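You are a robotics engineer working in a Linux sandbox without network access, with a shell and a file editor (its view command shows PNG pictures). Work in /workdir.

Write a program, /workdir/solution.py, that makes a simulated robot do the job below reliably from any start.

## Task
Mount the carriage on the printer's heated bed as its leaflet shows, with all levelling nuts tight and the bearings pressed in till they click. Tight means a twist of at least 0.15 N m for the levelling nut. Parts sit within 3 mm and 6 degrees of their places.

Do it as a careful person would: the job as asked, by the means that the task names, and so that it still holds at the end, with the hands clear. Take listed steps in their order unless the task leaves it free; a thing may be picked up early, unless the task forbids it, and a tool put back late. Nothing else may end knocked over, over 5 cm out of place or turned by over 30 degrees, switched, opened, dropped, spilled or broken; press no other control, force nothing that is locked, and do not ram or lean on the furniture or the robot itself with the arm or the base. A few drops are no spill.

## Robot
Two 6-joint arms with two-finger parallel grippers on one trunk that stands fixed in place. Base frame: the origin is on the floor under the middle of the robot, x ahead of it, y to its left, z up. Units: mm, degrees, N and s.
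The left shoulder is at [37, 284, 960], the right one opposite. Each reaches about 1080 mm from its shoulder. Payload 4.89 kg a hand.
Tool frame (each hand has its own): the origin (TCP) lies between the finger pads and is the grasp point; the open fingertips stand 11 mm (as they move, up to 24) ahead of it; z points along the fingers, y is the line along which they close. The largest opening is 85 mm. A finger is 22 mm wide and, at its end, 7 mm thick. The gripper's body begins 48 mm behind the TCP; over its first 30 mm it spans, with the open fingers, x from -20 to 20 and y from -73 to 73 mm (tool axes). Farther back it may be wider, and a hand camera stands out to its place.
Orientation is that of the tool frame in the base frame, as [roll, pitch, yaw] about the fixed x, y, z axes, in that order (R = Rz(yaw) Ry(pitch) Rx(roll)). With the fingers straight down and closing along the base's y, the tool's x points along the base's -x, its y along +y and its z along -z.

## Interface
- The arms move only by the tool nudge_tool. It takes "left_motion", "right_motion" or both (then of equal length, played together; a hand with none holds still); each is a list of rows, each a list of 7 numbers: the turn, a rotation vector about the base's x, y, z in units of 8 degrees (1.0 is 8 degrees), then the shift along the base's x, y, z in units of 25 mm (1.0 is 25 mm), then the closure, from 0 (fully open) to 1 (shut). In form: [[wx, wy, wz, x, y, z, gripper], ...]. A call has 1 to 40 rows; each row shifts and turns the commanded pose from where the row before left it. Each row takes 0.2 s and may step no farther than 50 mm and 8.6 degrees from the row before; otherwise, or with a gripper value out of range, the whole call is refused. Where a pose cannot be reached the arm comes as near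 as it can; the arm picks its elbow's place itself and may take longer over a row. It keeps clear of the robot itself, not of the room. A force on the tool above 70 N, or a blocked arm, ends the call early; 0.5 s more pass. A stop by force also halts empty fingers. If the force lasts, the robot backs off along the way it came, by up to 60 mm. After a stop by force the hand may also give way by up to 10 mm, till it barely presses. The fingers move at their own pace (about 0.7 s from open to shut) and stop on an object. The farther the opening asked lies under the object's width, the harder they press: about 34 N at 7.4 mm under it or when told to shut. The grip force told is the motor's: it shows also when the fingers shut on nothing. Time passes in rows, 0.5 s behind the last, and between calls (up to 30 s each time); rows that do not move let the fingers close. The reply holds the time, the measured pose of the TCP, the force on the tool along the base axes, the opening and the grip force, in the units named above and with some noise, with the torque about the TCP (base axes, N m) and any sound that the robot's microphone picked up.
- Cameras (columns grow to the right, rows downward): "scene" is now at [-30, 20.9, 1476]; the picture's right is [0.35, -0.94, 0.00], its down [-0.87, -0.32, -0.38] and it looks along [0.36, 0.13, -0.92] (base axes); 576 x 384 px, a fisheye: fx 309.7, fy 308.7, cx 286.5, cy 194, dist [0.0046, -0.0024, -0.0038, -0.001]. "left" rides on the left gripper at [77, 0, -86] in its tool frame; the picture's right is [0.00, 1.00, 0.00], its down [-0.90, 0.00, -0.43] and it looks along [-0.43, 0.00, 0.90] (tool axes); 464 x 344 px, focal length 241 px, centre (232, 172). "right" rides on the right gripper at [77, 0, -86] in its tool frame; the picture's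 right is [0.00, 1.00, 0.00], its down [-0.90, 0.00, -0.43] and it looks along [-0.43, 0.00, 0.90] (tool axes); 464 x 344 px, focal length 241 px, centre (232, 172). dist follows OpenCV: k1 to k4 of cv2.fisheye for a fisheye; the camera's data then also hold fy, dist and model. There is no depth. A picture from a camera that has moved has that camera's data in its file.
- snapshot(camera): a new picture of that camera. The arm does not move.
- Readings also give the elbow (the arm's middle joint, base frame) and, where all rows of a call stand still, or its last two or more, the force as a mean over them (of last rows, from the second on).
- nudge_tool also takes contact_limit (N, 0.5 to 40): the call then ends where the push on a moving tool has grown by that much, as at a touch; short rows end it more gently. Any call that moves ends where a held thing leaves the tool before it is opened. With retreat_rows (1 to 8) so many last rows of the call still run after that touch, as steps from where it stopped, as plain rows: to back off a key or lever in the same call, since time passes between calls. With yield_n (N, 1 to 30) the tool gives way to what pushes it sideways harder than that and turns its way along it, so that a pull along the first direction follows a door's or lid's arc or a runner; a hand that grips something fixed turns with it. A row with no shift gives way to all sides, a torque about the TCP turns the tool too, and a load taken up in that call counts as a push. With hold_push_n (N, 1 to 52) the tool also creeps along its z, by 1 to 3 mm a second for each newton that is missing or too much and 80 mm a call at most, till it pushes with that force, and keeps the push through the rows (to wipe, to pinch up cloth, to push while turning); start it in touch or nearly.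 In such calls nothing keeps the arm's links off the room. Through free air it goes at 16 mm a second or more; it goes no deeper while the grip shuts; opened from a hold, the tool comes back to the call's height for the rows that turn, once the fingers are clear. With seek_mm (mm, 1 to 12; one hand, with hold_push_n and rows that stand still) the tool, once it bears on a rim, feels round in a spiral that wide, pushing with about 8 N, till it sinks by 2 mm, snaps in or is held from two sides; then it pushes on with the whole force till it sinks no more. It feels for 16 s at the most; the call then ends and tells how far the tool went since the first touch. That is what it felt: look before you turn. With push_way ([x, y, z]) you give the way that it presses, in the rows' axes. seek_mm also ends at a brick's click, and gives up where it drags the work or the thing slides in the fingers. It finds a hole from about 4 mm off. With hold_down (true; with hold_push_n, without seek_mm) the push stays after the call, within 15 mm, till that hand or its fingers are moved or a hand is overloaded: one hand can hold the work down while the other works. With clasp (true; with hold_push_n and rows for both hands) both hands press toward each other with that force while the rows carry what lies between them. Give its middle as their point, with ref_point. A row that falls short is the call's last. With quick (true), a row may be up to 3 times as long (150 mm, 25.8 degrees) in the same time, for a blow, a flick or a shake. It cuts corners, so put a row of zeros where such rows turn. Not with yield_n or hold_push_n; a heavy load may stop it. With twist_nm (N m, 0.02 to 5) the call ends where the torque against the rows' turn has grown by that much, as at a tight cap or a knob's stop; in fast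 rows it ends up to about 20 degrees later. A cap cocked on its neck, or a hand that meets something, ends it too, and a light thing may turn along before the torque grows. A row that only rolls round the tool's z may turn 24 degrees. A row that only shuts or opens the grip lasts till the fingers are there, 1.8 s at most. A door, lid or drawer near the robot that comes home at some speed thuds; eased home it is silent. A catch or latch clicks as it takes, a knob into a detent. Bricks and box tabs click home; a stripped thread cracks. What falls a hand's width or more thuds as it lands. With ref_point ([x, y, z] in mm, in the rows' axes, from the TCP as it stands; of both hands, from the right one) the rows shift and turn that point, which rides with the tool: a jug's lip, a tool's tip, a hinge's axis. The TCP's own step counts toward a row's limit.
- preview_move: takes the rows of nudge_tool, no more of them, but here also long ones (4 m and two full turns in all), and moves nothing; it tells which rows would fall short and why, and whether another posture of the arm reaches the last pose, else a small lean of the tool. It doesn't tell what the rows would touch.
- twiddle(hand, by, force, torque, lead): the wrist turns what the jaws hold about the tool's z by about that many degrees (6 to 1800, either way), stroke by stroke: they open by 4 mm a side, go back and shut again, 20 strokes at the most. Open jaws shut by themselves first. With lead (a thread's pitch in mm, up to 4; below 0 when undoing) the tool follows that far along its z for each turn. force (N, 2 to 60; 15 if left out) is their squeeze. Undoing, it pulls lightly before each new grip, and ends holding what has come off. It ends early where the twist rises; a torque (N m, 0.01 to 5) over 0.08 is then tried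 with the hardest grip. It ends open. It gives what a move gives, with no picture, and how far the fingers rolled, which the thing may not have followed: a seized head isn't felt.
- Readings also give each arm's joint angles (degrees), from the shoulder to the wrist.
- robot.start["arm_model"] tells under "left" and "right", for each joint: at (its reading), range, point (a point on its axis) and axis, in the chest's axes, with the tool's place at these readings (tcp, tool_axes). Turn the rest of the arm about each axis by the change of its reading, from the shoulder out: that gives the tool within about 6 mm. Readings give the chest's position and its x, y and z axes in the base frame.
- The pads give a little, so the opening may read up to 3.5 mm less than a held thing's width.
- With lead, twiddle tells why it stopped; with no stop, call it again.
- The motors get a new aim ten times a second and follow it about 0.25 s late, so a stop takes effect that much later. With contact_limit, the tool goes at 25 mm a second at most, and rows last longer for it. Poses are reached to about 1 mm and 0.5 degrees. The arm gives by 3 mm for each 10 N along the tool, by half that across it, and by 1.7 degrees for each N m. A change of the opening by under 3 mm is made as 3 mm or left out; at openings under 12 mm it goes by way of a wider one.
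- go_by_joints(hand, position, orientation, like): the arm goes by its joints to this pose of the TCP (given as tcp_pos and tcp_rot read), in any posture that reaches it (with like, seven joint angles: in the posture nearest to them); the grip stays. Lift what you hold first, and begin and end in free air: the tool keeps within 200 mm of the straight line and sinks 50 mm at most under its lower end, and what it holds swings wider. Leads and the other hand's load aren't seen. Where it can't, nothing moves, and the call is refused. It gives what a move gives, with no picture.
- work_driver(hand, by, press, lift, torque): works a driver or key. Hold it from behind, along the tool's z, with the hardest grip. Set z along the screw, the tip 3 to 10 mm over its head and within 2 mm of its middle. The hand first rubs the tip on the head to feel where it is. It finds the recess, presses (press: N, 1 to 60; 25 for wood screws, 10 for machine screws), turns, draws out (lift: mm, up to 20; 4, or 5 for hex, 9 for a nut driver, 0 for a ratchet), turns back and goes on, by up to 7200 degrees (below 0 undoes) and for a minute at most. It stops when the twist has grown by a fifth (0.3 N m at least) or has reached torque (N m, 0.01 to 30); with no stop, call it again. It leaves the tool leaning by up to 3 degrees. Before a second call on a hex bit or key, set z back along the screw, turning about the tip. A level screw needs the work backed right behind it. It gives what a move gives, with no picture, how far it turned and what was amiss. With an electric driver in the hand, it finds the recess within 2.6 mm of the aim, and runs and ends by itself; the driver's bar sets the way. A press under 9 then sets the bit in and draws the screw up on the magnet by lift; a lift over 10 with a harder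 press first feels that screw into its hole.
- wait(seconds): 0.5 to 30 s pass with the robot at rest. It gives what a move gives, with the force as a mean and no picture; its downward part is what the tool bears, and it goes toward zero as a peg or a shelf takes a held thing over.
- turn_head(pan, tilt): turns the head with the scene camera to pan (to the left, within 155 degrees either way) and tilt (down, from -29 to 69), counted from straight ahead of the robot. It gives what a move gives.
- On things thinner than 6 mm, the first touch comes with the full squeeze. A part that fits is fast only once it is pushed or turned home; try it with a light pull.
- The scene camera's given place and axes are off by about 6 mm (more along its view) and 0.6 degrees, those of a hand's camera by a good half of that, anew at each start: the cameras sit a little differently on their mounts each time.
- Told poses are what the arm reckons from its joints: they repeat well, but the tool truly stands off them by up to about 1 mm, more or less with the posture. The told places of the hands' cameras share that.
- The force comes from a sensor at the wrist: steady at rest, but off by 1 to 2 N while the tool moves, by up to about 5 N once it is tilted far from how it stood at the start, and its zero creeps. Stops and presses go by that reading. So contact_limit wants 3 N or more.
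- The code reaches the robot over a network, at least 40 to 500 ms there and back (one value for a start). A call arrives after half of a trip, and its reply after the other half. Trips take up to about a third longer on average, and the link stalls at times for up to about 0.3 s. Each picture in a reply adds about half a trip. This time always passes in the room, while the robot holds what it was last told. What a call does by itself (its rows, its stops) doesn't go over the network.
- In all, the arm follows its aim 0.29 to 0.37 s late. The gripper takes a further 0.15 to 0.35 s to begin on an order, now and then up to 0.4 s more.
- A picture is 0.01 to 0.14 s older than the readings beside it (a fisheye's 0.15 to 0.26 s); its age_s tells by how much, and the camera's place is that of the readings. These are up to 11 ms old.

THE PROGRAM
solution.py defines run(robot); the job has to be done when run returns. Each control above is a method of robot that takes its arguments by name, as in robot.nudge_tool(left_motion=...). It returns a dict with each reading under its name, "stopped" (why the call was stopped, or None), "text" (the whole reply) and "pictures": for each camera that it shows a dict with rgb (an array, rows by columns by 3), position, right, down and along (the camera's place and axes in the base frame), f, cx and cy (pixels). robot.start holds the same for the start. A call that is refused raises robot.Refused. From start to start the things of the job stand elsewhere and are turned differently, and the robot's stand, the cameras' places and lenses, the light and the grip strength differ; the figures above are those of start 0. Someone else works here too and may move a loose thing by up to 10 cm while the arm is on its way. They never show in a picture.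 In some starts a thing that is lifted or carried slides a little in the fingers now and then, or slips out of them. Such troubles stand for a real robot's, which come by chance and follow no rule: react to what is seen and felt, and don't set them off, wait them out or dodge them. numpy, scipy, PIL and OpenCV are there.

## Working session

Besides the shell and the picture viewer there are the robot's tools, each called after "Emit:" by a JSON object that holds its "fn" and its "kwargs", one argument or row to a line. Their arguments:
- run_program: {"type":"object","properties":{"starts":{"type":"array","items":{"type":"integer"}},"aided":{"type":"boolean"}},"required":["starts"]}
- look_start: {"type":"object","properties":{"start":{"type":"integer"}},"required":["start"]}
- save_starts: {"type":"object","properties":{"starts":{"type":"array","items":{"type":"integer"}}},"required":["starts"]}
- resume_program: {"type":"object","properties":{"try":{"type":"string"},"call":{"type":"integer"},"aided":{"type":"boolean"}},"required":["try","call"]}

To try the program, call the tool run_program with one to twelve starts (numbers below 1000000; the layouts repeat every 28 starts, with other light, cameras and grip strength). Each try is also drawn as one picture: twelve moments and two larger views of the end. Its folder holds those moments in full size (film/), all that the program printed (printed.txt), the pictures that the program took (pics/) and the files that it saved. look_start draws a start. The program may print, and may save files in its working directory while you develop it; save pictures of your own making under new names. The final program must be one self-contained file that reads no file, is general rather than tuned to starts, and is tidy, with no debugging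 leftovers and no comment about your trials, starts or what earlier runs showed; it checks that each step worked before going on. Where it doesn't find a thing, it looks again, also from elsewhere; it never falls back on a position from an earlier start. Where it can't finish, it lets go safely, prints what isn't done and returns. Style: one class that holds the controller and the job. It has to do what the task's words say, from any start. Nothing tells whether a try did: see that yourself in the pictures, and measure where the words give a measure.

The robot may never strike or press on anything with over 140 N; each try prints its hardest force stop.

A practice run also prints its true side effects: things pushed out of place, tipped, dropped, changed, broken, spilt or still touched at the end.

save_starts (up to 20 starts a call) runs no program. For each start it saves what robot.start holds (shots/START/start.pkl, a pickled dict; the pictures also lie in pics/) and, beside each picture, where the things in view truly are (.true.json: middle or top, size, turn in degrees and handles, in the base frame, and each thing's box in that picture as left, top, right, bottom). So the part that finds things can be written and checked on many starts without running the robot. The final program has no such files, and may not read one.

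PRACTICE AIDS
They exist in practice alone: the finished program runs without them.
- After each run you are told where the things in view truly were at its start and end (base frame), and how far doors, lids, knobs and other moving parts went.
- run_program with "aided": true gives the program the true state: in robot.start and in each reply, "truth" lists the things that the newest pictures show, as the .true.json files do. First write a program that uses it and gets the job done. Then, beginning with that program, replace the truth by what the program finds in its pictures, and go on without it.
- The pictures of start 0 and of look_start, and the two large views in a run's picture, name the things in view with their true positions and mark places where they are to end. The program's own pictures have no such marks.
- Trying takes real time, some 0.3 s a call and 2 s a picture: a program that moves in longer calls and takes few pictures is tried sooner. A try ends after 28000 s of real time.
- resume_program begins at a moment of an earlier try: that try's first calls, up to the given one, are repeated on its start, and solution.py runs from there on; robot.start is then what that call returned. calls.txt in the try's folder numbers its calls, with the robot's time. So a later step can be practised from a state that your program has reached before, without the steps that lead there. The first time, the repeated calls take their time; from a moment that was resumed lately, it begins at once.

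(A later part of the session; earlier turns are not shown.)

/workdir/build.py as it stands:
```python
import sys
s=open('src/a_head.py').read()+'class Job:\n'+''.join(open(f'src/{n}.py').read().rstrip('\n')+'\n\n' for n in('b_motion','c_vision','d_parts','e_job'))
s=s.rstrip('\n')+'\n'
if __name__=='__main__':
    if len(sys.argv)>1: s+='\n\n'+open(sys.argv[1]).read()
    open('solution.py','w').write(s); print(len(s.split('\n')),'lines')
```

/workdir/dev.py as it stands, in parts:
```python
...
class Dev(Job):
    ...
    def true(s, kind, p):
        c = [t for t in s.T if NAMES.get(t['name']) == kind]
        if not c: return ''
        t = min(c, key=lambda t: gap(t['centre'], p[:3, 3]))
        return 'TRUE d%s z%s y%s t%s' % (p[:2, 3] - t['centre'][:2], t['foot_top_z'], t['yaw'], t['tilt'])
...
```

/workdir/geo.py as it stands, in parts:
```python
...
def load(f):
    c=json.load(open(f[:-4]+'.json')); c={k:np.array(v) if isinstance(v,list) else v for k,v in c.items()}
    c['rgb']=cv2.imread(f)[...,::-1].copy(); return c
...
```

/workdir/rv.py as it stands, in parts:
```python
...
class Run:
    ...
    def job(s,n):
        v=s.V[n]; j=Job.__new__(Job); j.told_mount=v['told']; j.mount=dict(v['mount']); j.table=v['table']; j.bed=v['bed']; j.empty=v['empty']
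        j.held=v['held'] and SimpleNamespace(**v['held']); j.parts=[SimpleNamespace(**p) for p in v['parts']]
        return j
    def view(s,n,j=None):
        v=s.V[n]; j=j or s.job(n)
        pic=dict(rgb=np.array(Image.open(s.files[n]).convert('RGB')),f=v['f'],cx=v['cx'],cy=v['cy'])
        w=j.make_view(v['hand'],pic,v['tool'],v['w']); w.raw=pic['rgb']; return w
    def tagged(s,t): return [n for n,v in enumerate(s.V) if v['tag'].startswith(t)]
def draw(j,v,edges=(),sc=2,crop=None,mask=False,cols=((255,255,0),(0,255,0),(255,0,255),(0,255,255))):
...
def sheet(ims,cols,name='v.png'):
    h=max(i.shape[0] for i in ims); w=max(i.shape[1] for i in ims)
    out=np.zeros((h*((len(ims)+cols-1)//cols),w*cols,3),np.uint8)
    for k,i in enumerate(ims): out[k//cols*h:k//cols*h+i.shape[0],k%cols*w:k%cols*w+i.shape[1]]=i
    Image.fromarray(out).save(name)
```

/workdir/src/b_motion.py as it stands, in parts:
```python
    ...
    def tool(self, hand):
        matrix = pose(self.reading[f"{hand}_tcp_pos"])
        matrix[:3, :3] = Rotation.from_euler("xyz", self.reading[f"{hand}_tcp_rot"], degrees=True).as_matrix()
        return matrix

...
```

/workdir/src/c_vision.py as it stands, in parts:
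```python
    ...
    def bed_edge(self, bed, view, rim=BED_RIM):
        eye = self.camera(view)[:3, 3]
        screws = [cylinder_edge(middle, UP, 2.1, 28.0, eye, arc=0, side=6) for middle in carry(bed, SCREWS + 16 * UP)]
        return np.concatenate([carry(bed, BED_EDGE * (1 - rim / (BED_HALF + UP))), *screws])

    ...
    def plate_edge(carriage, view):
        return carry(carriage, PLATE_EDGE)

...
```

View /workdir/v.png

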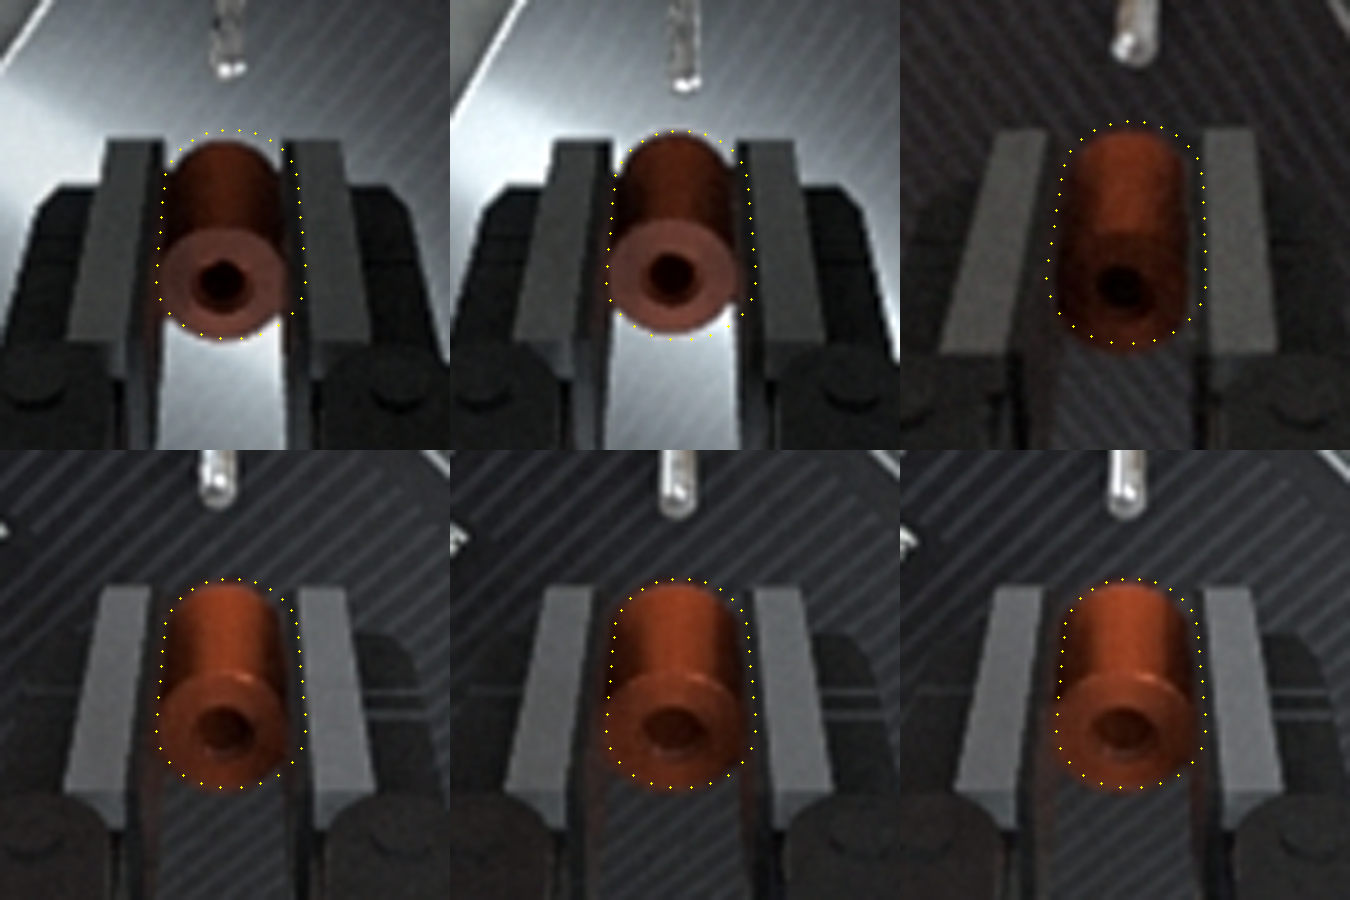

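```bash
cd /workdir && grep -l seek_mm runs/*/solution.py; for s in 56 57 61 64 72 76; do echo == $s; grep "CAL\|feel<put_on\|check_hold\|TROUBLE" runs/019_start$s/dev.txt | sed -e 's/fit fit_part<check_hold<put_on/HOLD/; s/feel<put_on<fit_next//; s/{.contact_limit.: /</; s/stopped in row.*//; s/T \[.*//; s/fit locate_carriage<check_hold<put_on/HOLDC/; s/ l\[.*\] share/ sh/' | awk '{$1=$1};1' | cut -c1-110 | head -${N:-44}; done | head -150
```

```text
runs/007_start8/solution.py
runs/008_start8/solution.py
runs/010_start8/solution.py
== 56
43 CAL left 0.89 [ 4.5 2.4 -0.5] y0.0 l[-0.2 0.3] table 739.7 TRUE d[0.9 0.5] z[740.0, 779.0] y-87.0 t0
61 CAL right 0.87 [ 0.6 0.9 -8.7] y0.1 l[-0.3 0.2] table 739.7 TRUE d[-1.6 0.7] z[740.0, 779.0] y-87.0 t0
120 HOLD from [887.1 -63.6 820.9] to [886.5 -61.5 820.9] y113.5 sh 0.80 hits 4
120 TROUBLE the spacer slid in the fingers
181 HOLD from [889.3 -64.8 820.3] to [889.9 -63.6 820.3] y93.4 sh 0.83 hits 5
189 . r 22 <4.0} [885.8, -62.3, 772.7] [179.9, 0.0, -56.6] w 16.1 F [0.1, 0.3, 0.5]
214 TROUBLE the fingers did not close on the spacer
263 HOLD from [878.1 95.6 819.8] to [877. 94.7 819.8] y-56.5 sh 0.95 hits 5
276 . l 22 <4.0} [877.1, 96.8, 771.7] [179.7, 0.2, 64.0] w 15.5 F [0.6, -0.3, 1.0]
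306 HOLD from [747.1 87.6 820.1] to [747.1 86.5 820.1] y-86.2 sh 1.00 hits 5
313 . r 22 <4.0} [744.4, 88.6, 804.8] [-179.9, -0.1, 138.8] w 15.5 F [-0.8, 1.0, 0.3]
316 HOLD from [744.3 87.9 820.6] to [744.1 86.8 820.6] y-86.2 sh 1.00 hits 7
320 . r 21 <4.0} [745.0, 89.0, 805.3] [-179.9, -0.1, 138.8] w 15.5 F [-0.2, 0.6, -0.1]
323 HOLD from [744.6 88.2 820.5] to [744.2 87.1 820.5] y-86.2 sh 1.00 hits 8
332 . r 21 <4.0} [744.3, 87.9, 772.4] [179.9, 0.4, 138.8] w 14.9 F [0.2, 1.0, 0.6]
362 HOLD from [755.4 -72.1 819.8] to [756.4 -71.4 819.8] y93.8 sh 0.83 hits 5
365 . l 20 <4.0} [757.5, -72.6, 805.6] [179.9, 0.1, -131.2] w 15.5 F [-0.3, -0.3, 1.2]
368 HOLD from [757.7 -72.1 820.2] to [758.2 -71.4 820.2] y93.8 sh 0.85 hits 7
376 . l 22 <4.0} [756.6, -71.9, 804.7] [179.8, 0.1, -131.2] w 16.1 F [-0.1, 0.0, -0.2]
379 HOLD from [758. -71.8 819.4] to [758.7 -71.3 819.4] y93.8 sh 0.92 hits 8
383 . l 22 <4.0} [758.6, -72.9, 806.7] [-180.0, -0.4, -131.2] w 16.1 F [0.1, 0.0, 0.8]
387 HOLD from [758.1 -71.9 820. ] to [758.5 -71.2 820. ] y93.8 sh 0.91 hits 7
392 . l 20 <4.0} [757.0, -73.1, 805.1] [179.8, 0.1, -131.2] w 16.1 F [-0.2, -0.1, 0.6]
396 HOLD from [757.7 -71.6 820.4] to [758.4 -71.1 820.4] y93.8 sh 0.91 hits 7
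403 . l 20 <4.0} [758.8, -71.1, 806.7] [179.8, 0.1, -131.2] w 16.1 F [-0.3, 0.0, 1.3]
403 TROUBLE the spacer does not go onto its place
== 57
56 CAL left 0.90 [ 2.1 -0.9 0. ] y0.2 l[0. 0.5] table 739.7 TRUE d[ 0.3 -0.7] z[740.0, 779.0] y-90.0 t0
77 CAL right 0.89 [-0.2 2.1 0. ] y0.0 l[-0.3 0.2] table 739.7 TRUE d[-0. -1.1] z[740.0, 779.0] y-90.0 t0
108 HOLD from [ 807.2 -107.9 820.4] to [ 806.8 -106.8 820.4] y109.8 sh 0.80 hits 4
115 . r 20 <4.0} [807.3, -107.5, 804.6] [-179.8, 0.2, -54.7] w 14.8 F [0.7, 0.1, -0.4]
119 HOLD from [ 807.7 -107.8 820.1] to [ 807.6 -107.2 820.1] y109.8 sh 0.67 hits 4
130 . r 22 <4.0} [806.1, -107.5, 804.4] [179.8, -0.2, -55.2] w 15.1 F [0.3, -0.3, -0.7]
134 HOLD from [ 807. -108. 820.7] to [ 806.7 -107.5 820.7] y109.8 sh 0.67 hits 4
146 . r 20 <4.0} [807.0, -107.4, 772.6] [-179.8, 0.2, -55.2] w 14.8 F [0.8, 0.3, 0.3]
182 HOLD from [677.6 53.4 821.4] to [677. 53.3 821.4] y-10.4 sh 0.93 hits 6
186 . l 20 <4.0} [677.0, 51.2, 805.1] [-179.9, -0.1, 124.6] w 14.8 F [-0.2, 0.3, 0.6]
190 HOLD from [676.6 51.6 820.9] to [676. 51.5 820.9] y-10.4 sh 0.96 hits 8
194 . l 21 <4.0} [676.7, 51.8, 805.0] [179.7, 0.2, 125.1] w 14.8 F [-0.3, -0.3, 0.7]
198 HOLD from [676.1 52. 820.7] to [675.5 51.8 820.7] y-10.4 sh 0.96 hits 9
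213 . l 21 <4.0} [675.2, 51.1, 772.4] [179.8, -0.1, 124.5] w 14.8 F [-0.4, -0.2, 1.5]
249 HOLD from [ 675.6 -107.1 821. ] to [ 675.5 -106.6 821. ] y-30.2 sh 1.00 hits 5
252 . r 20 <4.0} [676.7, -107.6, 806.3] [-179.9, 0.1, -120.2] w 15.1 F [0.1, 0.1, 0.3]
257 HOLD from [ 676.2 -109.1 820.1] to [ 676.7 -109. 820.1] y-30.7 sh 0.90 hits 9
266 . r 22 <4.0} [675.4, -107.8, 773.3] [-179.8, 0.2, -120.7] w 15.7 F [0.2, 0.1, 0.5]
289 TROUBLE the fingers did not close on the spacer
347 HOLD from [808.8 51.2 818.8] to [808.5 51.2 818.8] y-60.7 sh 0.86 hits 6
351 . r 21 <4.0} [806.3, 51.9, 805.4] [179.8, -0.1, 59.3] w 15.7 F [0.8, 0.5, -0.3]
355 HOLD from [806.5 52.1 820. ] to [806.1 52.3 820. ] y-60.2 sh 0.95 hits 10
364 . r 21 <4.0} [806.3, 51.8, 773.3] [-179.8, 0.1, 59.8] w 16.0 F [0.4, -0.4, 2.6]
404 HOLDC from [741.6 7.6 812.3] to [740.9 7.7 812.7] y89.7 sh 0.54 hits 76
404 TROUBLE the carriage is not where it was
474 HOLDC from [742.9 2.7 812.8] to [742.5 2.9 813.6] y90.0 sh 0.65 hits 92
482 . l 15 <4.0} [740.8, -30.7, 810.5] [179.7, -0.4, 90.0] w 14.0 F [0.0, 0.5, -0.6]
486 HOLDC from [740.6 3.7 812.7] to [740.6 3.7 812.8] y90.0 sh 0.63 hits 90
495 . l 14 <4.0} [741.8, -31.3, 810.2] [-179.9, -0.5, 90.1] w 14.0 F [-0.7, 0.6, -1.3]
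498 HOLDC from [740.3 3.8 812.8] to [740.4 3.8 812.8] y90.1 sh 0.61 hits 87
502 . l 13 <4.0} [741.2, -31.7, 810.6] [-179.7, -1.1, 90.0] w 14.0 F [-0.3, 0.3, -0.4]
506 HOLDC from [741.2 3.8 813.2] to [741.1 3.8 813.2] y89.9 sh 0.66 hits 94
511 . l 13 <4.0} [742.4, -29.5, 809.7] [-179.7, -1.0, 90.1] w 14.0 F [-0.6, 1.4, 0.5]
514 HOLDC from [741.7 3.7 812.4] to [741.8 3.6 812.5] y90.0 sh 0.64 hits 92
526 . l 14 <4.0} [742.4, -32.6, 810.0] [-179.4, -1.2, 90.0] w 14.0 F [-0.9, 0.6, 0.7]
526 TROUBLE the carriage does not go onto its place
== 61
41 CAL left 0.91 [-0.4 -0.4 -4. ] y0.1 l[-0.3 0.2] table 739.4 TRUE d[1. 0.9] z[740.0, 779.0] y-54.0 t0
58 CAL right 0.90 [1.4 2.4 3.2] y0.1 l[-0.3 0.3] table 739.4 TRUE d[ 0.4 -0.3] z[740.0, 779.0] y-54.0 t0
133 HOLD from [611.5 41.9 819.1] to [611.7 41.3 819.1] y16.3 sh 0.98 hits 9
144 . l 21 <4.0} [612.3, 43.0, 772.7] [-179.8, 0.0, 166.3] w 15.9 F [0.1, -0.1, 3.1]
171 HOLD from [706.9 -85.7 819.3] to [706. -85.6 819.3] y116.3 sh 0.83 hits 7
174 . l 21 <4.0} [706.6, -86.5, 805.2] [179.9, -0.2, -93.7] w 14.7 F [0.3, 0.0, 1.2]
177 HOLD from [706.6 -86.4 819.6] to [706.3 -86.4 819.6] y116.2 sh 0.89 hits 8
187 . l 22 <4.0} [705.7, -86.2, 773.1] [-179.8, -0.2, -94.1] w 15.3 F [0.1, 0.3, 2.9]
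221 HOLD from [811.8 -8.2 819.6] to [810.6 -7.6 819.6] y126.2 sh 0.80 hits 4
229 . r 22 <4.0} [811.5, -10.6, 772.6] [179.9, 0.0, -23.8] w 14.7 F [0.4, -0.2, 0.2]
262 HOLD from [716.2 118.4 820.5] to [716.8 117.8 820.5] y-23.6 sh 0.85 hits 6
274 . l 22 <4.0} [717.7, 118.9, 772.3] [179.9, -0.2, 96.4] w 14.7 F [0.2, 0.6, 1.0]
306 HOLDC from [690.9 44.5 811.9] to [690.9 44.1 808.4] y-53.4 sh 0.72 hits 102
320 . r 13 <4.0} [712.1, 15.9, 797.9] [-179.8, -0.4, 126.0] w 14.1 F [-0.5, 0.1, 0.2]
348 HOLD from [612. 41.6 820.6] to [612.1 40.9 820.6] y-13.6 sh 0.79 hits 11
355 . r 11 <4.0} [611.0, 41.5, 799.7] [179.9, 0.2, 166.3] w 32.7 F [0.2, -0.3, 0.8]
476 HOLD from [705.3 -87. 819.6] to [704.9 -86.7 819.6] y65.8 sh 0.86 hits 12
483 . r 11 <4.0} [706.3, -87.4, 805.0] [180.0, 0.0, -99.2] w 33.6 F [-0.5, 0.5, 0.9]
486 HOLD from [706.6 -87.5 819.9] to [706.1 -87. 819.9] y65.8 sh 0.71 hits 10
493 . r 11 <4.0} [705.8, -87.4, 799.3] [-179.8, 0.0, -99.2] w 33.6 F [0.1, -0.3, 0.9]
613 HOLD from [811.8 -12.3 820.9] to [809.6 -10.9 820.9] y156.1 sh 0.86 hits 12
613 TROUBLE the nut slid in the fingers
712 HOLD from [812.4 -6.2 820.2] to [811.6 -5.9 820.2] y155.9 sh 0.79 hits 11
720 . r 10 <4.0} [812.3, -10.1, 799.2] [179.9, -0.1, -23.8] w 32.7 F [0.4, -0.1, 0.7]
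843 HOLD from [718. 119.1 820.2] to [718.5 118.7 820.2] y-104.3 sh 0.86 hits 12
847 . r 9 <4.0} [717.9, 118.8, 799.2] [-180.0, 0.1, 90.7] w 33.6 F [0.6, -0.2, 0.5]
1059 . r 9 <4.0} [668.4, 17.5, 796.1] [-179.9, 0.0, -144.4] w 24.0 F [0.9, 0.1, -0.1]
1127 . r 10 <4.0} [701.1, -26.3, 795.7] [179.9, 0.6, -144.8] w 24.0 F [2.6, 1.6, 1.3]
1197 . r 9 <4.0} [752.2, 10.8, 796.5] [180.0, 0.0, -144.1] w 24.0 F [0.0, -0.6, 0.3]
1259 . r 9 <4.0} [721.1, 54.8, 795.6] [180.0, 0.3, -144.3] w 24.0 F [0.2, 0.2, 0.4]
== 64
50 CAL left 0.90 [-3.1 -1.5 4.8] y-0.0 l[-0.2 -0.1] table 739.4 TRUE d[ 0.2 -0.6] z[740.0, 779.0] y-45.0 t0
69 CAL right 0.91 [ 1.1 -0.8 -5.1] y-0.1 l[0.2 0. ] table 739.4 TRUE d[-0.3 -0.3] z[740.0, 779.0] y-45.0 t0
104 HOLD from [537.2 -56.8 820.8] to [537.3 -56.8 820.8] y5.1 sh 1.00 hits 8
111 . l 20 <4.0} [538.4, -57.3, 771.9] [179.9, -0.2, 170.1] w 15.9 F [0.1, -0.2, 0.3]
142 HOLD from [ 651.2 -170.3 821.1] to [ 650.7 -170.2 821.1] y134.7 sh 0.85 hits 7
153 . l 22 <4.0} [650.4, -170.1, 804.3] [-179.8, -0.2, -90.3] w 15.7 F [0.2, -0.2, 0.1]
157 HOLD from [ 650.5 -169.7 820.5] to [ 650.6 -169.7 820.5] y135.2 sh 1.00 hits 9
169 . l 20 <4.0} [649.3, -170.3, 772.1] [-179.6, 0.0, -89.7] w 15.9 F [0.7, -0.2, 0.5]
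204 HOLD from [742.5 -78.3 820.3] to [741.2 -77.7 820.3] y94.9 sh 1.00 hits 4
208 . r 21 <4.0} [741.9, -77.3, 804.4] [180.0, -0.2, -10.1] w 14.8 F [0.0, -0.3, -0.5]
212 HOLD from [741.9 -77.1 820.4] to [740.6 -76.5 820.4] y94.9 sh 0.71 hits 5
220 . r 22 <4.0} [742.0, -78.3, 804.5] [-179.8, -0.1, -10.0] w 14.8 F [-0.2, 0.9, 0.3]
224 HOLD from [741. -77. 820.1] to [739.7 -76.3 820.1] y95.4 sh 0.62 hits 5
238 . r 21 <4.0} [741.8, -77.0, 804.3] [180.0, 0.4, -10.0] w 14.8 F [0.1, -0.3, -0.6]
242 HOLD from [741.2 -77.8 819.8] to [740.2 -76.7 819.8] y95.0 sh 0.71 hits 5
249 . r 20 <4.0} [742.5, -77.9, 772.2] [-179.9, -0.1, -10.0] w 14.8 F [0.5, -0.3, 1.1]
284 HOLD from [628.1 36.2 819.4] to [627.7 35.5 819.4] y-34.6 sh 0.73 hits 7
291 . l 20 <4.0} [629.0, 34.9, 773.1] [-179.8, -0.1, 99.9] w 15.9 F [0.3, -0.3, 0.2]
326 HOLDC from [613.8 -43.4 811.4] to [613.6 -43.9 812.2] y-44.7 sh 0.69 hits 95
333 . r 14 <4.0} [639.5, -67.3, 795.0] [180.0, -0.7, 134.7] w 13.9 F [0.2, -0.5, -1.1]
362 HOLD from [536.1 -57. 821. ] to [536.4 -57.4 821. ] y-44.8 sh 0.86 hits 12
365 . r 10 <4.0} [536.8, -57.1, 804.8] [180.0, 0.2, -179.8] w 32.8 F [0.0, -0.8, -0.1]
369 HOLD from [536.6 -57.1 820.5] to [537. -57.8 820.5] y-45.1 sh 0.93 hits 13
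373 . r 9 <4.0} [536.5, -56.3, 805.3] [179.9, -0.2, 179.9] w 32.8 F [-0.3, -1.3, 0.3]
376 HOLD from [536.4 -57.2 820.8] to [536.9 -57.9 820.8] y-44.6 sh 0.93 hits 13
380 . r 10 <4.0} [536.8, -57.5, 804.8] [-179.7, -0.2, 179.9] w 32.8 F [-0.2, 0.1, 0.6]
384 HOLD from [536.8 -56.7 821. ] to [537.1 -57.3 821. ] y-45.1 sh 0.86 hits 12
390 . r 11 <4.0} [535.5, -57.1, 798.9] [-179.8, -0.2, -179.8] w 32.8 F [0.1, 0.1, 0.5]
527 HOLD from [ 650. -170.1 820.4] to [ 650. -169.6 820.4] y155.3 sh 0.86 hits 12
531 . r 9 <4.0} [649.2, -168.9, 805.0] [-179.9, 0.0, -85.2] w 32.8 F [-0.1, -0.8, 0.8]
535 HOLD from [ 649.9 -169.2 821. ] to [ 649.9 -168.7 821. ] y155.3 sh 0.93 hits 13
541 . r 10 <4.0} [648.5, -169.1, 804.0] [-179.9, 0.0, -85.2] w 32.8 F [-0.6, -0.9, 0.0]
545 HOLD from [ 649.8 -169.3 820.2] to [ 649.9 -168.9 820.2] y155.3 sh 0.79 hits 11
561 . r 11 <4.0} [649.5, -169.3, 805.0] [-179.9, 0.0, -85.2] w 32.8 F [-0.1, -0.7, 0.4]
565 HOLD from [ 649.8 -169.8 820.8] to [ 649.7 -169.3 820.8] y154.8 sh 0.79 hits 11
569 . r 9 <4.0} [649.1, -169.9, 798.7] [-179.9, 0.0, -84.7] w 32.8 F [-0.3, -0.6, 0.2]
688 HOLD from [742.5 -77.4 820.3] to [741.5 -76.2 820.3] y124.5 sh 0.73 hits 11
688 TROUBLE the nut slid in the fingers
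754 HOLD from [742.2 -75.7 821.3] to [741.3 -74.7 821.3] y124.1 sh 0.71 hits 10
764 . r 10 <4.0} [741.6, -77.2, 799.4] [179.7, -0.3, -10.4] w 33.9 F [-0.2, -0.3, 1.4]
931 HOLD from [628.9 35.4 820.2] to [629.4 34.9 820.2] y-94.7 sh 0.86 hits 12
940 . r 11 <4.0} [628.2, 36.6, 799.3] [179.9, 0.0, 100.2] w 33.1 F [-1.0, -0.8, 0.6]
1144 . r 10 <4.0} [596.6, -70.7, 795.9] [-179.9, -0.2, -135.1] w 24.1 F [0.3, 0.8, 0.5]
1182 . r 10 <4.0} [634.7, -109.5, 794.9] [-179.8, -0.1, -134.7] w 24.1 F [0.6, 0.2, 0.4]
== 72
42 CAL left 0.82 [ 4.6 -1.9 1.8] y0.1 l[-0.1 0.4] table 740.3 TRUE d[ 0.2 -0.7] z[740.0, 779.0] y8.0 t0
59 CAL right 0.91 [ 4.6 2.3 -1.4] y-0.3 l[-0. -0.3] table 740.3 TRUE d[-0.9 0.3] z[740.0, 779.0] y8.0 t0
233 HOLD from [849.1 99.5 820.5] to [848.7 99.7 820.5] y-112.2 sh 0.96 hits 7
239 . l 22 <4.0} [847.5, 99.1, 806.2] [179.9, 0.0, 52.8] w 15.5 F [-0.4, 0.1, -0.1]
242 HOLD from [848.1 99.7 821.1] to [848.4 99.5 821.1] y-112.2 sh 0.96 hits 9
248 . l 22 <4.0} [847.8, 99.2, 805.8] [-179.8, 0.1, 52.8] w 15.5 F [-0.6, 0.5, 0.5]
251 HOLD from [848.3 98.9 820.7] to [848.4 98.8 820.7] y-112.2 sh 0.99 hits 9
259 . l 20 <4.0} [846.8, 99.9, 773.3] [179.7, -0.1, 52.8] w 15.5 F [-0.6, 0.0, 0.0]
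298 HOLD from [864.8 -30.3 820.5] to [864.8 -32. 820.5] y117.7 sh 0.75 hits 6
```

```bash
cd /workdir && for r in 007 008 010; do echo == $r; grep -n "seek_mm" runs/${r}_start8/solution.py | cut -c1-220; grep -n -i "seek\|felt\|spiral\|sank\|sink" runs/${r}_start8/printed.txt | cut -c1-420 | head -12; done; grep -n -i "seek" runs/007_start8/calls.txt | cut -c1-300
```

```text
== 007
52:            c.last=robot.nudge_tool(left_motion=[[0,0,0,0,0,0,c.grip[h]]]*5,hold_push_n=10,seek_mm=4); c.pr('seek',h); c.cmd[h]=c.pose(h)
11:seek 55.9 [652.4, -168.8, 772.5] [179.8, 0.1, -179.9] F [-0.7, 4.6, 7.0] T [-0.04, -0.03, -0.04] w 15.7 32.5 |  []
18:seek 78.2 [627.8, 36.5, 769.2] [-180.0, -0.3, -179.9] F [-0.1, 0.5, 0.8] T [-0.07, -0.09, 0.0] w 14.7 27.6 | stopped in row 5 (left hand): it sank and bears again, or is held from two sides; the commanded pose is now the measured one []
25:seek 108.6 [532.6, -56.1, 771.0] [-179.6, -0.1, 179.8] F [-1.1, 0.5, 1.8] T [-0.07, -0.15, 0.01] w 14.1 27.9 | stopped in row 5 (left hand): it sank and bears again, or is held from two sides; the commanded pose is now the measured one []
== 008
53:        c.last=robot.nudge_tool(left_motion=[[0,0,0,0,0,0,c.grip[h]]]*5,hold_push_n=10,seek_mm=3); c.pr('seek',h); c.cmd[h]=c.pose(h)
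== 010
52:        raw([[0,0,0,0,0,0,g]]*5,hold_push_n=8,seek_mm=3); c.pr('seek',h); c.snap(h); c.show('levelling nut')
5:seek 175.7 [534.5, -54.7, 801.2] [-179.8, 0.0, 8.4] F [-3.7, 2.5, 8.6] T [0.01, 0.11, -0.02] w 33.9 35.0 |  []
```

```bash
cd /workdir && python3 - <<'EOF'
import json,glob
f=sorted(glob.glob('shots/*/pics/*left.true.json'))[0]; print(f)
T=json.load(open(f)); 
T=T if isinstance(T,list) else T.get('things',T)
seen=set()
for t in T:
    if t['name'] not in seen: seen.add(t['name']); print(t)
EOF
```

```text
shots/0/pics/000_left.true.json
{'name': 'heated bed', 'centre': [827.0, 11.0, 759.0], 'size': [200.0, 180.0, 39.0], 'yaw': -87.0, 'tilt': 0, 'foot_top_z': [740.0, 779.0], 'box': [50, 160, 197, 263]}
{'name': 'bed carriage', 'centre': [833.0, 268.0, 763.0], 'size': [182.0, 152.0, 22.0], 'yaw': 4.0, 'tilt': 0, 'foot_top_z': [752.0, 774.0], 'box': [236, 167, 340, 265]}
{'name': 'silicone spacer', 'centre': [706.0, -27.0, 749.0], 'size': [16.0, 16.0, 18.0], 'yaw': -150.0, 'tilt': 0, 'foot_top_z': [740.0, 758.0], 'box': [78, 139, 96, 153]}
{'name': 'levelling nut', 'centre': [675.0, -89.0, 747.0], 'size': [34.0, 34.0, 14.0], 'yaw': 10.0, 'tilt': 0, 'foot_top_z': [740.0, 754.0], 'box': [20, 112, 51, 138]}
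{'name': 'linear bearing', 'centre': [646.0, -190.0, 747.0], 'size': [24.0, 15.0, 15.0], 'yaw': 7.0, 'tilt': 0, 'foot_top_z': [740.0, 755.0]}
{'name': 'carriage rest', 'centre': [833.0, 268.0, 746.0], 'size': [156.0, 74.0, 12.0], 'yaw': 4.0, 'tilt': 0, 'foot_top_z': [740.0, 752.0]}
{'name': 'red lead', 'centre': [680.0, -417.0, 742.0], 'corners': [[660.0, -342.0, 742.0], [657.0, -511.0, 746.0], [703.0, -511.0, 746.0], [706.0, -349.0, 742.0]], 'top_z': 746.0}
```

```bash
cd /workdir && sed -n 36,62p runs/007_start8/solution.py | cut -c1-200; cut -c1-260 runs/007_start8/printed.txt | head -32; echo; cut -c1-260 runs/010_start8/printed.txt | head -8
```

```text
    def show(s,name): print(name,[(x['centre'],x['yaw'],x['tilt']) for x in s.get(name)])
def run(robot):
    c=C(robot)
    bed=c.get('heated bed')[0]; car=c.get('bed carriage')[0]
    B=np.array(bed['centre']); Rb=Rz(bed['yaw'])
    screws=[B+Rb@[i*80,j*65,0] for i in(1,-1) for j in(1,-1)]
    h='left'
    c.move('right',[450,-500,1000])
    for k,(sp,sc) in enumerate(zip(c.get('silicone spacer'),screws)):
        p=sp['centre']
        c.move(h,[p[0],p[1],860],DOWN,w=30)
        c.z(h,790); c.z(h,768,step=10); c.pr('at',h); c.snap(h)
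        c.move(h,w=8); c.pr('grip',h); c.snap(h)
        c.z(h,850); c.move(h,[sc[0],sc[1]+k*0.7,850]); c.z(h,812); c.pr('above',h); c.snap(h)
        c.z(h,771,step=3,contact_limit=6); c.pr('down',h); c.snap(h)
        if c.pose(h)[0][2]>790:
            c.last=robot.nudge_tool(left_motion=[[0,0,0,0,0,0,c.grip[h]]]*5,hold_push_n=10,seek_mm=4); c.pr('seek',h); c.cmd[h]=c.pose(h)
        c.move(h,w=30); c.z(h,850); c.snap(h); c.show('silicone spacer'); c.show('heated bed')
at 6.9 [348.1, 9.0, 767.6] [180.0, 0.0, 180.0] F [-0.8, 0.1, -0.5] T [-0.03, -0.12, -0.01] w 29.6 0.0 |  []
grip 9.3 [348.1, 9.0, 767.5] [180.0, 0.0, 180.0] F [-1.0, 0.1, -0.1] T [-0.03, -0.15, 0.0] w 14.4 23.6 |  []
above 14.8 [742.9, -77.8, 812.0] [180.0, 0.0, 180.0] F [0.2, 0.4, 0.4] T [-0.09, 0.03, 0.0] w 14.4 23.4 |  []
down 18.5 [742.9, -77.6, 772.2] [180.0, 0.0, 180.0] F [-0.3, 1.1, 1.8] T [-0.12, 0.01, 0.01] w 16.0 35.7 |  []
silicone spacer [([743.0, -78.0, 754.0], -6.0, 0), ([333.0, 51.0, 749.0], -41.0, 0), ([382.0, -13.0, 749.0], -145.0, 0), ([351.0, 104.0, 749.0], 90.0, 0)]
heated bed [([640.0, -67.0, 759.0], -45.0, 0)]
at 26.9 [333.8, 50.8, 768.1] [-180.0, 0.0, 180.0] F [-0.5, -0.1, 0.0] T [0.03, -0.08, -0.02] w 29.6 0.1 |  []
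grip 29.1 [333.9, 50.8, 768.0] [-180.0, 0.0, 180.0] F [-0.6, 0.1, 0.1] T [-0.02, -0.09, -0.01] w 14.1 28.1 |  []
above 34.4 [651.8, -169.1, 812.1] [-180.0, 0.0, 180.0] F [-1.0, 1.1, -0.2] T [-0.17, -0.13, 0.0] w 14.1 28.4 |  []
down 36.2 [651.6, -169.5, 805.4] [-180.0, 0.0, 180.0] F [-0.6, 0.2, -0.9] T [-0.04, -0.08, 0.0] w 15.7 34.0 | stopped in row 5 (left hand): the force on the tool changed by as much as was asked; the commanded pose now lies on the row's line, as far along as th
seek 55.9 [652.4, -168.8, 772.5] [179.8, 0.1, -179.9] F [-0.7, 4.6, 7.0] T [-0.04, -0.03, -0.04] w 15.7 32.5 |  []
silicone spacer [([745.0, -75.0, 754.0], -5.0, 0), ([652.0, -169.0, 754.0], -30.0, 0), ([382.0, -13.0, 749.0], -145.0, 0), ([351.0, 104.0, 749.0], 90.0, 0)]
heated bed [([641.0, -66.0, 759.0], -45.0, 0)]
at 64.6 [381.4, -13.7, 764.3] [-179.7, -0.2, -179.9] F [-0.4, -0.1, -0.8] T [-0.03, -0.05, 0.01] w 30.4 0.2 |  []
grip 66.7 [381.4, -13.7, 764.4] [-179.7, -0.1, -179.9] F [0.0, 0.2, -0.7] T [-0.06, 0.0, 0.02] w 13.1 22.4 |  []
above 71.6 [628.5, 36.0, 808.1] [-179.7, -0.1, -179.9] F [-0.8, 0.6, -0.9] T [-0.1, -0.12, 0.0] w 13.1 22.8 |  []
down 73.3 [629.2, 36.6, 801.2] [-179.7, -0.1, -179.9] F [-0.6, 0.6, 0.7] T [-0.03, -0.25, 0.0] w 14.4 26.2 | stopped in row 5 (left hand): the force on the tool changed by as much as was asked; the commanded pose now lies on the row's line, as far along as the
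seek 78.2 [627.8, 36.5, 769.2] [-180.0, -0.3, -179.9] F [-0.1, 0.5, 0.8] T [-0.07, -0.09, 0.0] w 14.7 27.6 | stopped in row 5 (left hand): it sank and bears again, or is held from two sides; the commanded pose is now the measured one []
silicone spacer [([744.0, -75.0, 754.0], -4.0, 0), ([651.0, -169.0, 754.0], -30.0, 0), ([629.0, 37.0, 754.0], -157.0, 0), ([351.0, 104.0, 749.0], 90.0, 0)]
heated bed [([640.0, -66.0, 759.0], -44.0, 0)]
at 86.0 [351.5, 103.7, 767.6] [-179.8, 0.0, -179.9] F [-0.5, 0.2, -1.0] T [-0.07, -0.06, 0.01] w 30.1 0.0 |  []
grip 88.2 [351.4, 103.7, 767.6] [-179.8, 0.0, -179.9] F [-0.6, 0.7, -1.2] T [-0.14, -0.1, 0.0] w 14.1 27.6 |  []
above 92.9 [537.6, -54.6, 812.1] [-179.8, 0.0, -179.9] F [-1.2, 1.0, -0.8] T [-0.16, -0.17, 0.0] w 14.1 27.3 |  []
down 94.5 [537.2, -54.7, 805.6] [-179.8, 0.0, -179.9] F [-0.7, 0.8, 1.2] T [-0.16, -0.13, 0.01] w 14.1 27.4 | stopped in row 4 (left hand): the force on the tool changed by as much as was asked; the commanded pose now lies on the row's line, as far along as th
seek 108.6 [532.6, -56.1, 771.0] [-179.6, -0.1, 179.8] F [-1.1, 0.5, 1.8] T [-0.07, -0.15, 0.01] w 14.1 27.9 | stopped in row 5 (left hand): it sank and bears again, or is held from two sides; the commanded pose is now the measured one []
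silicone spacer [([748.0, -75.0, 754.0], -4.0, 0), ([657.0, -171.0, 754.0], -29.0, 0), ([633.0, 36.0, 754.0], -157.0, 0), ([532.0, -56.0, 754.0], 89.0, 0)]
heated bed [([644.0, -68.0, 759.0], -44.0, 0)]

above 156.0 [532.2, -54.8, 811.4] [179.8, 0.2, 9.9] F [-0.1, -0.5, -0.5] T [0.06, -0.02, 0.01] w 33.9 34.8 |  []
[24.8, 29.0, 0.0, 106.1, 134.9, 90.1, -165.1]
push 158.3 [531.4, -54.8, 801.9] [179.8, 0.1, 9.9] F [-0.6, 0.3, 3.3] T [-0.06, 0.01, 0.01] w 33.9 34.8 |  []
levelling nut [([531.0, -55.0, 782.0], -109.0, 0), ([712.0, -271.0, 747.0], 164.0, 0), ([727.0, -352.0, 747.0], 73.0, 0)]
seek 175.7 [534.5, -54.7, 801.2] [-179.8, 0.0, 8.4] F [-3.7, 2.5, 8.6] T [0.01, 0.11, -0.02] w 33.9 35.0 |  []
levelling nut [([535.0, -55.0, 781.0], -111.0, 4), ([712.0, -271.0, 747.0], 164.0, 0), ([727.0, -352.0, 747.0], 73.0, 0)]
turn 178.2 [535.8, -54.9, 801.8] [-179.7, 0.3, -151.0] F [2.2, 0.9, 4.4] T [0.09, -0.04, 0.0] w 33.9 34.9 |  []
turn 180.5 [534.8, -55.9, 801.6] [179.8, -0.1, 48.6] F [-0.3, -0.4, 3.5] T [-0.03, 0.08, 0.0] w 33.9 34.9 |  []
```

```bash
cd /workdir && awk '$1>=440 && $1<=500' runs/019_start57/dev.txt | grep -v "cross\|survey<\|move_together" | cut -c1-190
cat > t14.py <<'EOF'
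from rv import *
R=Run('019_start57')
ims=[]
for n in R.tagged('put_on'):
    j=R.job(n); h=j.held
    if h.kind!='carriage': continue
    v=R.view(n); e=v.tool@h.grip
    print(n,v.hand,h.grip[:3,3],v.tool[:3,3],[ (t['name'],t['centre'],t['yaw'],t['tilt']) for t in R.V[n]['truth'] if t['name'] in('heated bed','bed carriage')], e[:3,3])
    jb=R.job(n+1)
    ims.append(draw(j,v,[j.plate_edge(e,v),j.bed_edge(jb.bed,v)],sc=3))
sheet(ims[1:2],1)
EOF
python3 t14.py
```

```text
440 LOOK 50 survey
440 THINGS bed [742.6 -30.9 744.7] y89.9 l[0. 0.] c[850 265] n[ 727 -233] n[ 714 -297] n[ 648 -186] n[ 962 -280] b[ 634 -268] b[ 790 -210] b[934  44] b[942 -88]
440 TAKE Lc [849.8 265.2 756.6] y114.9 l[ 0.5 -0.8] cost 2
452 LOOK 51 inspect<take<fit_next
456 LOOK 52 inspect<take<fit_next
456   fit locate_carriage<inspect<take from [849.8 265.2 756.6] to [850.5 265.6 755.5] y114.9 l[ 0.1 -0.5] share 0.70 hits 312
456 INSPECTED carriage [850.5 265.6 755.5] y114.9 l[ 0.1 -0.5] TRUE d[-0.5 -0.4] z[752.0, 774.0] y-65.0 t0
460   . move<settle<take l 2  [849.6, 265.3, 811.5] [179.4, 0.2, 114.9] w 27.7 F [-0.2, 0.3, -0.2] T [-0.05, 0.0, -0.01]  
460 SETTLED [850.  265.5 811.1] err [-0.4 -0.2]
463   . feel<take<fit_next l 9 {'contact_limit': 5} [849.9, 265.7, 782.9] [179.4, 0.2, 114.9] w 27.7 F [-0.6, 0.7, 0.2] T [-0.13, -0.09, 0.0]  
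465   . set_fingers<take<fit_next l 2  [850.0, 265.6, 783.1] [179.4, 0.2, 114.9] w 14.0 F [-0.5, 0.4, 0.6] T [-0.08, -0.09, 0.0]  
474 LOOK 53 put_on<fit_next<step
474   fit locate_carriage<check_hold<put_on from [742.9   2.7 812.8] to [742.5   2.9 813.6] y90.0 l[-0.5  0.5] share 0.65 hits 92
474   fit locate_bed<put_on<fit_next from [742.6 -30.9 744.7] to [740.8 -30.9 744.7] y90.0 l[0. 0.] share 1.00 hits 43
474 BED [740.8 -30.9 744.7] y90.0 l[0. 0.] TRUE d[-0.2 -2.9] z[740.0, 779.0] y-90.0 t0
476   . move<settle<put_on l 3  [740.6, -30.9, 816.1] [179.7, -0.6, 90.0] w 14.0 F [-0.5, 0.8, -0.7] T [-0.13, -0.06, 0.01]  
477   . move<settle<put_on l 2  [741.8, -30.7, 819.4] [179.8, -0.5, 90.0] w 14.0 F [-0.7, 0.7, -1.6] T [-0.12, -0.08, -0.01]  
479   . move<settle<put_on l 2  [740.9, -31.8, 816.6] [179.8, -0.5, 90.0] w 14.0 F [-0.1, 0.2, -0.8] T [-0.04, -0.01, 0.0]  
480   . move<settle<put_on l 2  [740.8, -30.7, 819.8] [179.8, -0.5, 90.0] w 14.0 F [-0.2, 0.5, -1.0] T [-0.09, -0.04, 0.0]  
480 SETTLED [741.1 -31.1 816.5] err [-0.3  0.4]
482   . feel<put_on<fit_next l 15 {'contact_limit': 4.0} [740.8, -30.7, 810.5] [179.7, -0.4, 90.0] w 14.0 F [0.0, 0.5, -0.6] T [-0.09, 0.01, 0.02] stopped in row 8 (left hand): the force on 
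486 LOOK 54 put_on<fit_next<step
486   fit locate_carriage<check_hold<put_on from [740.6   3.7 812.7] to [740.6   3.7 812.8] y90.0 l[-0.3 -0.4] share 0.63 hits 90
486   fit locate_bed<put_on<fit_next from [740.8 -30.9 744.7] to [740.7 -30.9 744.7] y90.0 l[0. 0.] share 1.00 hits 39
486 BED [740.7 -30.9 744.7] y90.0 l[0. 0.] TRUE d[-0.3 -2.9] z[740.0, 779.0] y-90.0 t0
488   . move<settle<put_on l 3  [741.5, -31.5, 816.9] [-179.7, -0.5, 90.0] w 14.0 F [-0.5, 0.6, -1.5] T [-0.11, -0.05, 0.0]  
490   . move<settle<put_on l 2  [742.8, -30.5, 819.1] [179.7, -1.0, 90.0] w 14.0 F [-0.4, 0.8, -1.6] T [-0.15, -0.06, -0.02]  
491   . move<settle<put_on l 2  [742.1, -31.8, 816.4] [-179.7, -0.5, 90.0] w 14.0 F [-0.5, 0.9, -1.4] T [-0.15, -0.06, 0.01]  
492   . move<settle<put_on l 2  [741.9, -31.6, 819.3] [-179.8, -1.0, 90.0] w 14.0 F [-0.7, 0.6, -1.4] T [-0.12, -0.1, -0.03]  
492 SETTLED [742.  -31.2 816.4] err [-0.1 -0.4]
495   . feel<put_on<fit_next l 14 {'contact_limit': 4.0} [741.8, -31.3, 810.2] [-179.9, -0.5, 90.1] w 14.0 F [-0.7, 0.6, -1.3] T [-0.12, -0.08, 0.01] stopped in row 7 (left hand): the force 
498 LOOK 55 put_on<fit_next<step
498   fit locate_carriage<check_hold<put_on from [740.3   3.8 812.8] to [740.4   3.8 812.8] y90.1 l[-0.7 -0.3] share 0.61 hits 87
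498   fit locate_bed<put_on<fit_next from [740.7 -30.9 744.7] to [740.8 -30.9 744.7] y90.0 l[0. 0.] share 1.00 hits 39
498 BED [740.8 -30.9 744.7] y90.0 l[0. 0.] TRUE d[-0.2 -2.9] z[740.0, 779.0] y-90.0 t0
500   . move<settle<put_on l 3  [740.7, -31.7, 816.8] [-179.5, -1.1, 90.0] w 14.0 F [-0.7, 1.0, -1.7] T [-0.18, -0.09, -0.01]  
500 SETTLED [740.6 -31.4 816.4] err [ 0.1 -0.3]
44 left [-0.18 -0.   27.59] [741.6   7.9 839.9] [('heated bed', [741.0, -28.0, 759.0], -90.0, 0), ('bed carriage', [742.0, 8.0, 819.0], -90.0, 0)] [741.55   7.63 812.31]
53 left [-0.11 -0.   27.62] [743.    2.9 840.4] [('heated bed', [741.0, -28.0, 759.0], -90.0, 0), ('bed carriage', [743.0, 3.0, 820.0], -90.0, 1)] [742.9    2.74 812.78]
54 left [ 0.01 -0.45 26.79] [740.9   3.5 839.5] [('heated bed', [741.0, -28.0, 759.0], -90.0, 0), ('bed carriage', [741.0, 4.0, 820.0], -90.0, 0)] [740.59   3.7  812.71]
55 left [-0.03 -0.43 26.68] [740.8   3.6 839.5] [('heated bed', [741.0, -28.0, 759.0], -90.0, 0), ('bed carriage', [741.0, 4.0, 820.0], -90.0, 0)] [740.33   3.8  812.82]
56 left [-0.06 -0.39 26.66] [741.7   3.4 839.9] [('heated bed', [741.0, -28.0, 759.0], -90.0, 0), ('bed carriage', [742.0, 4.0, 820.0], -90.0, 0)] [741.17   3.81 813.24]
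57 left [-0.05 -0.5  26.7 ] [742.5   3.1 839.1] [('heated bed', [741.0, -28.0, 759.0], -90.0, 0), ('bed carriage', [742.0, 4.0, 819.0], -90.0, 1)] [741.67   3.66 812.42]Traceback (most recent call last):
  File "/workdir/t14.py", line 9, in <module>
    jb=R.job(n+1)
  File "/workdir/rv.py", line 14, in job
    v=s.V[n]; j=Job.__new__(Job); j.told_mount=v['told']; j.mount=dict(v['mount']); j.table=v['table']; j.bed=v['bed']; j.empty=v['empty']
      ~~~^^^
IndexError: list index out of range
```

View /workdir/v.png

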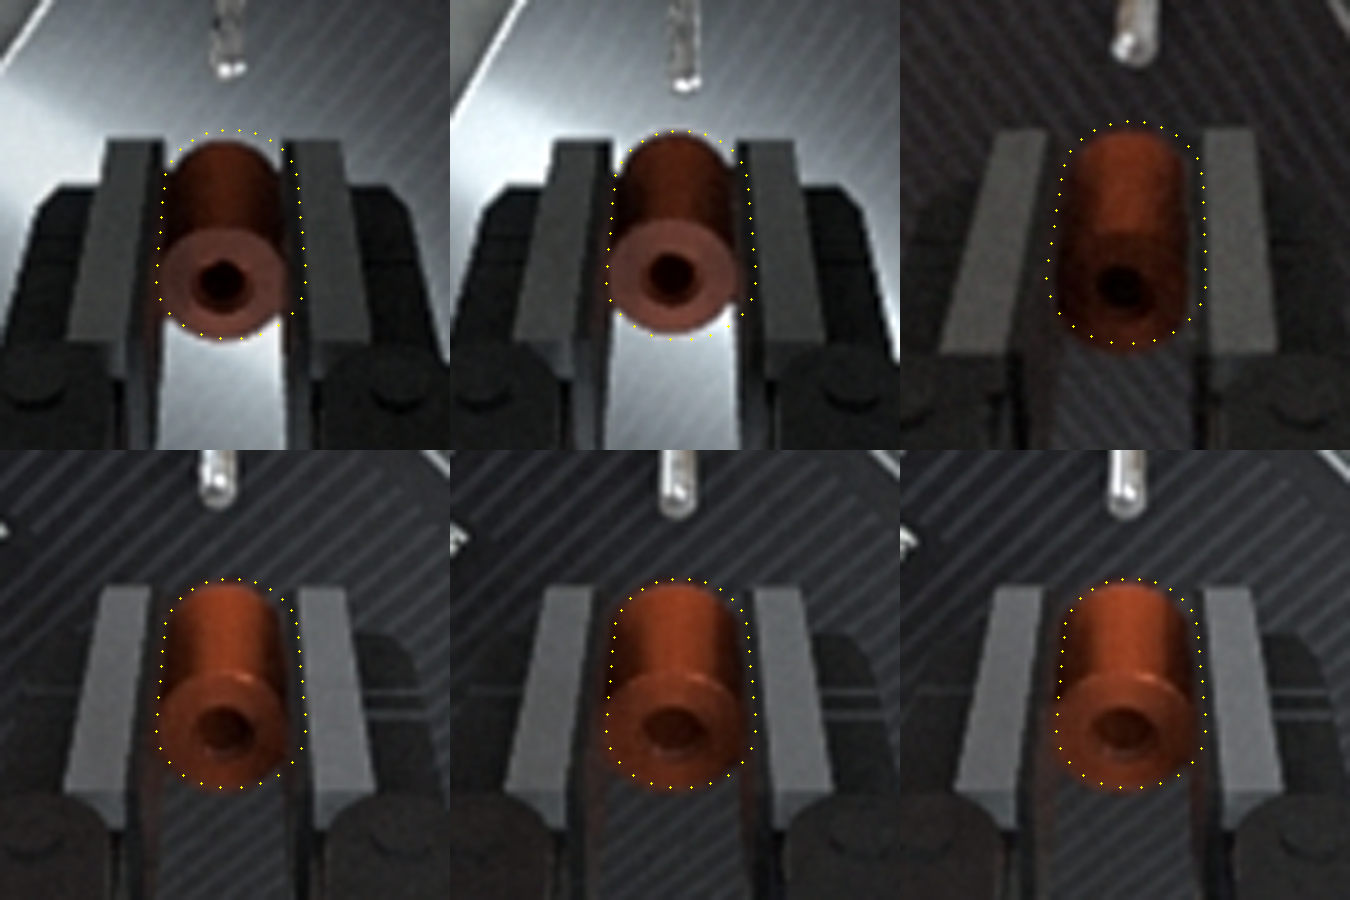

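```bash
cd /workdir && sed -i 's/jb=R.job(n+1)/jb=R.job(min(n+1,len(R.V)-1))/' t14.py && python3 t14.py >/dev/null
```

```text
(no output)
```

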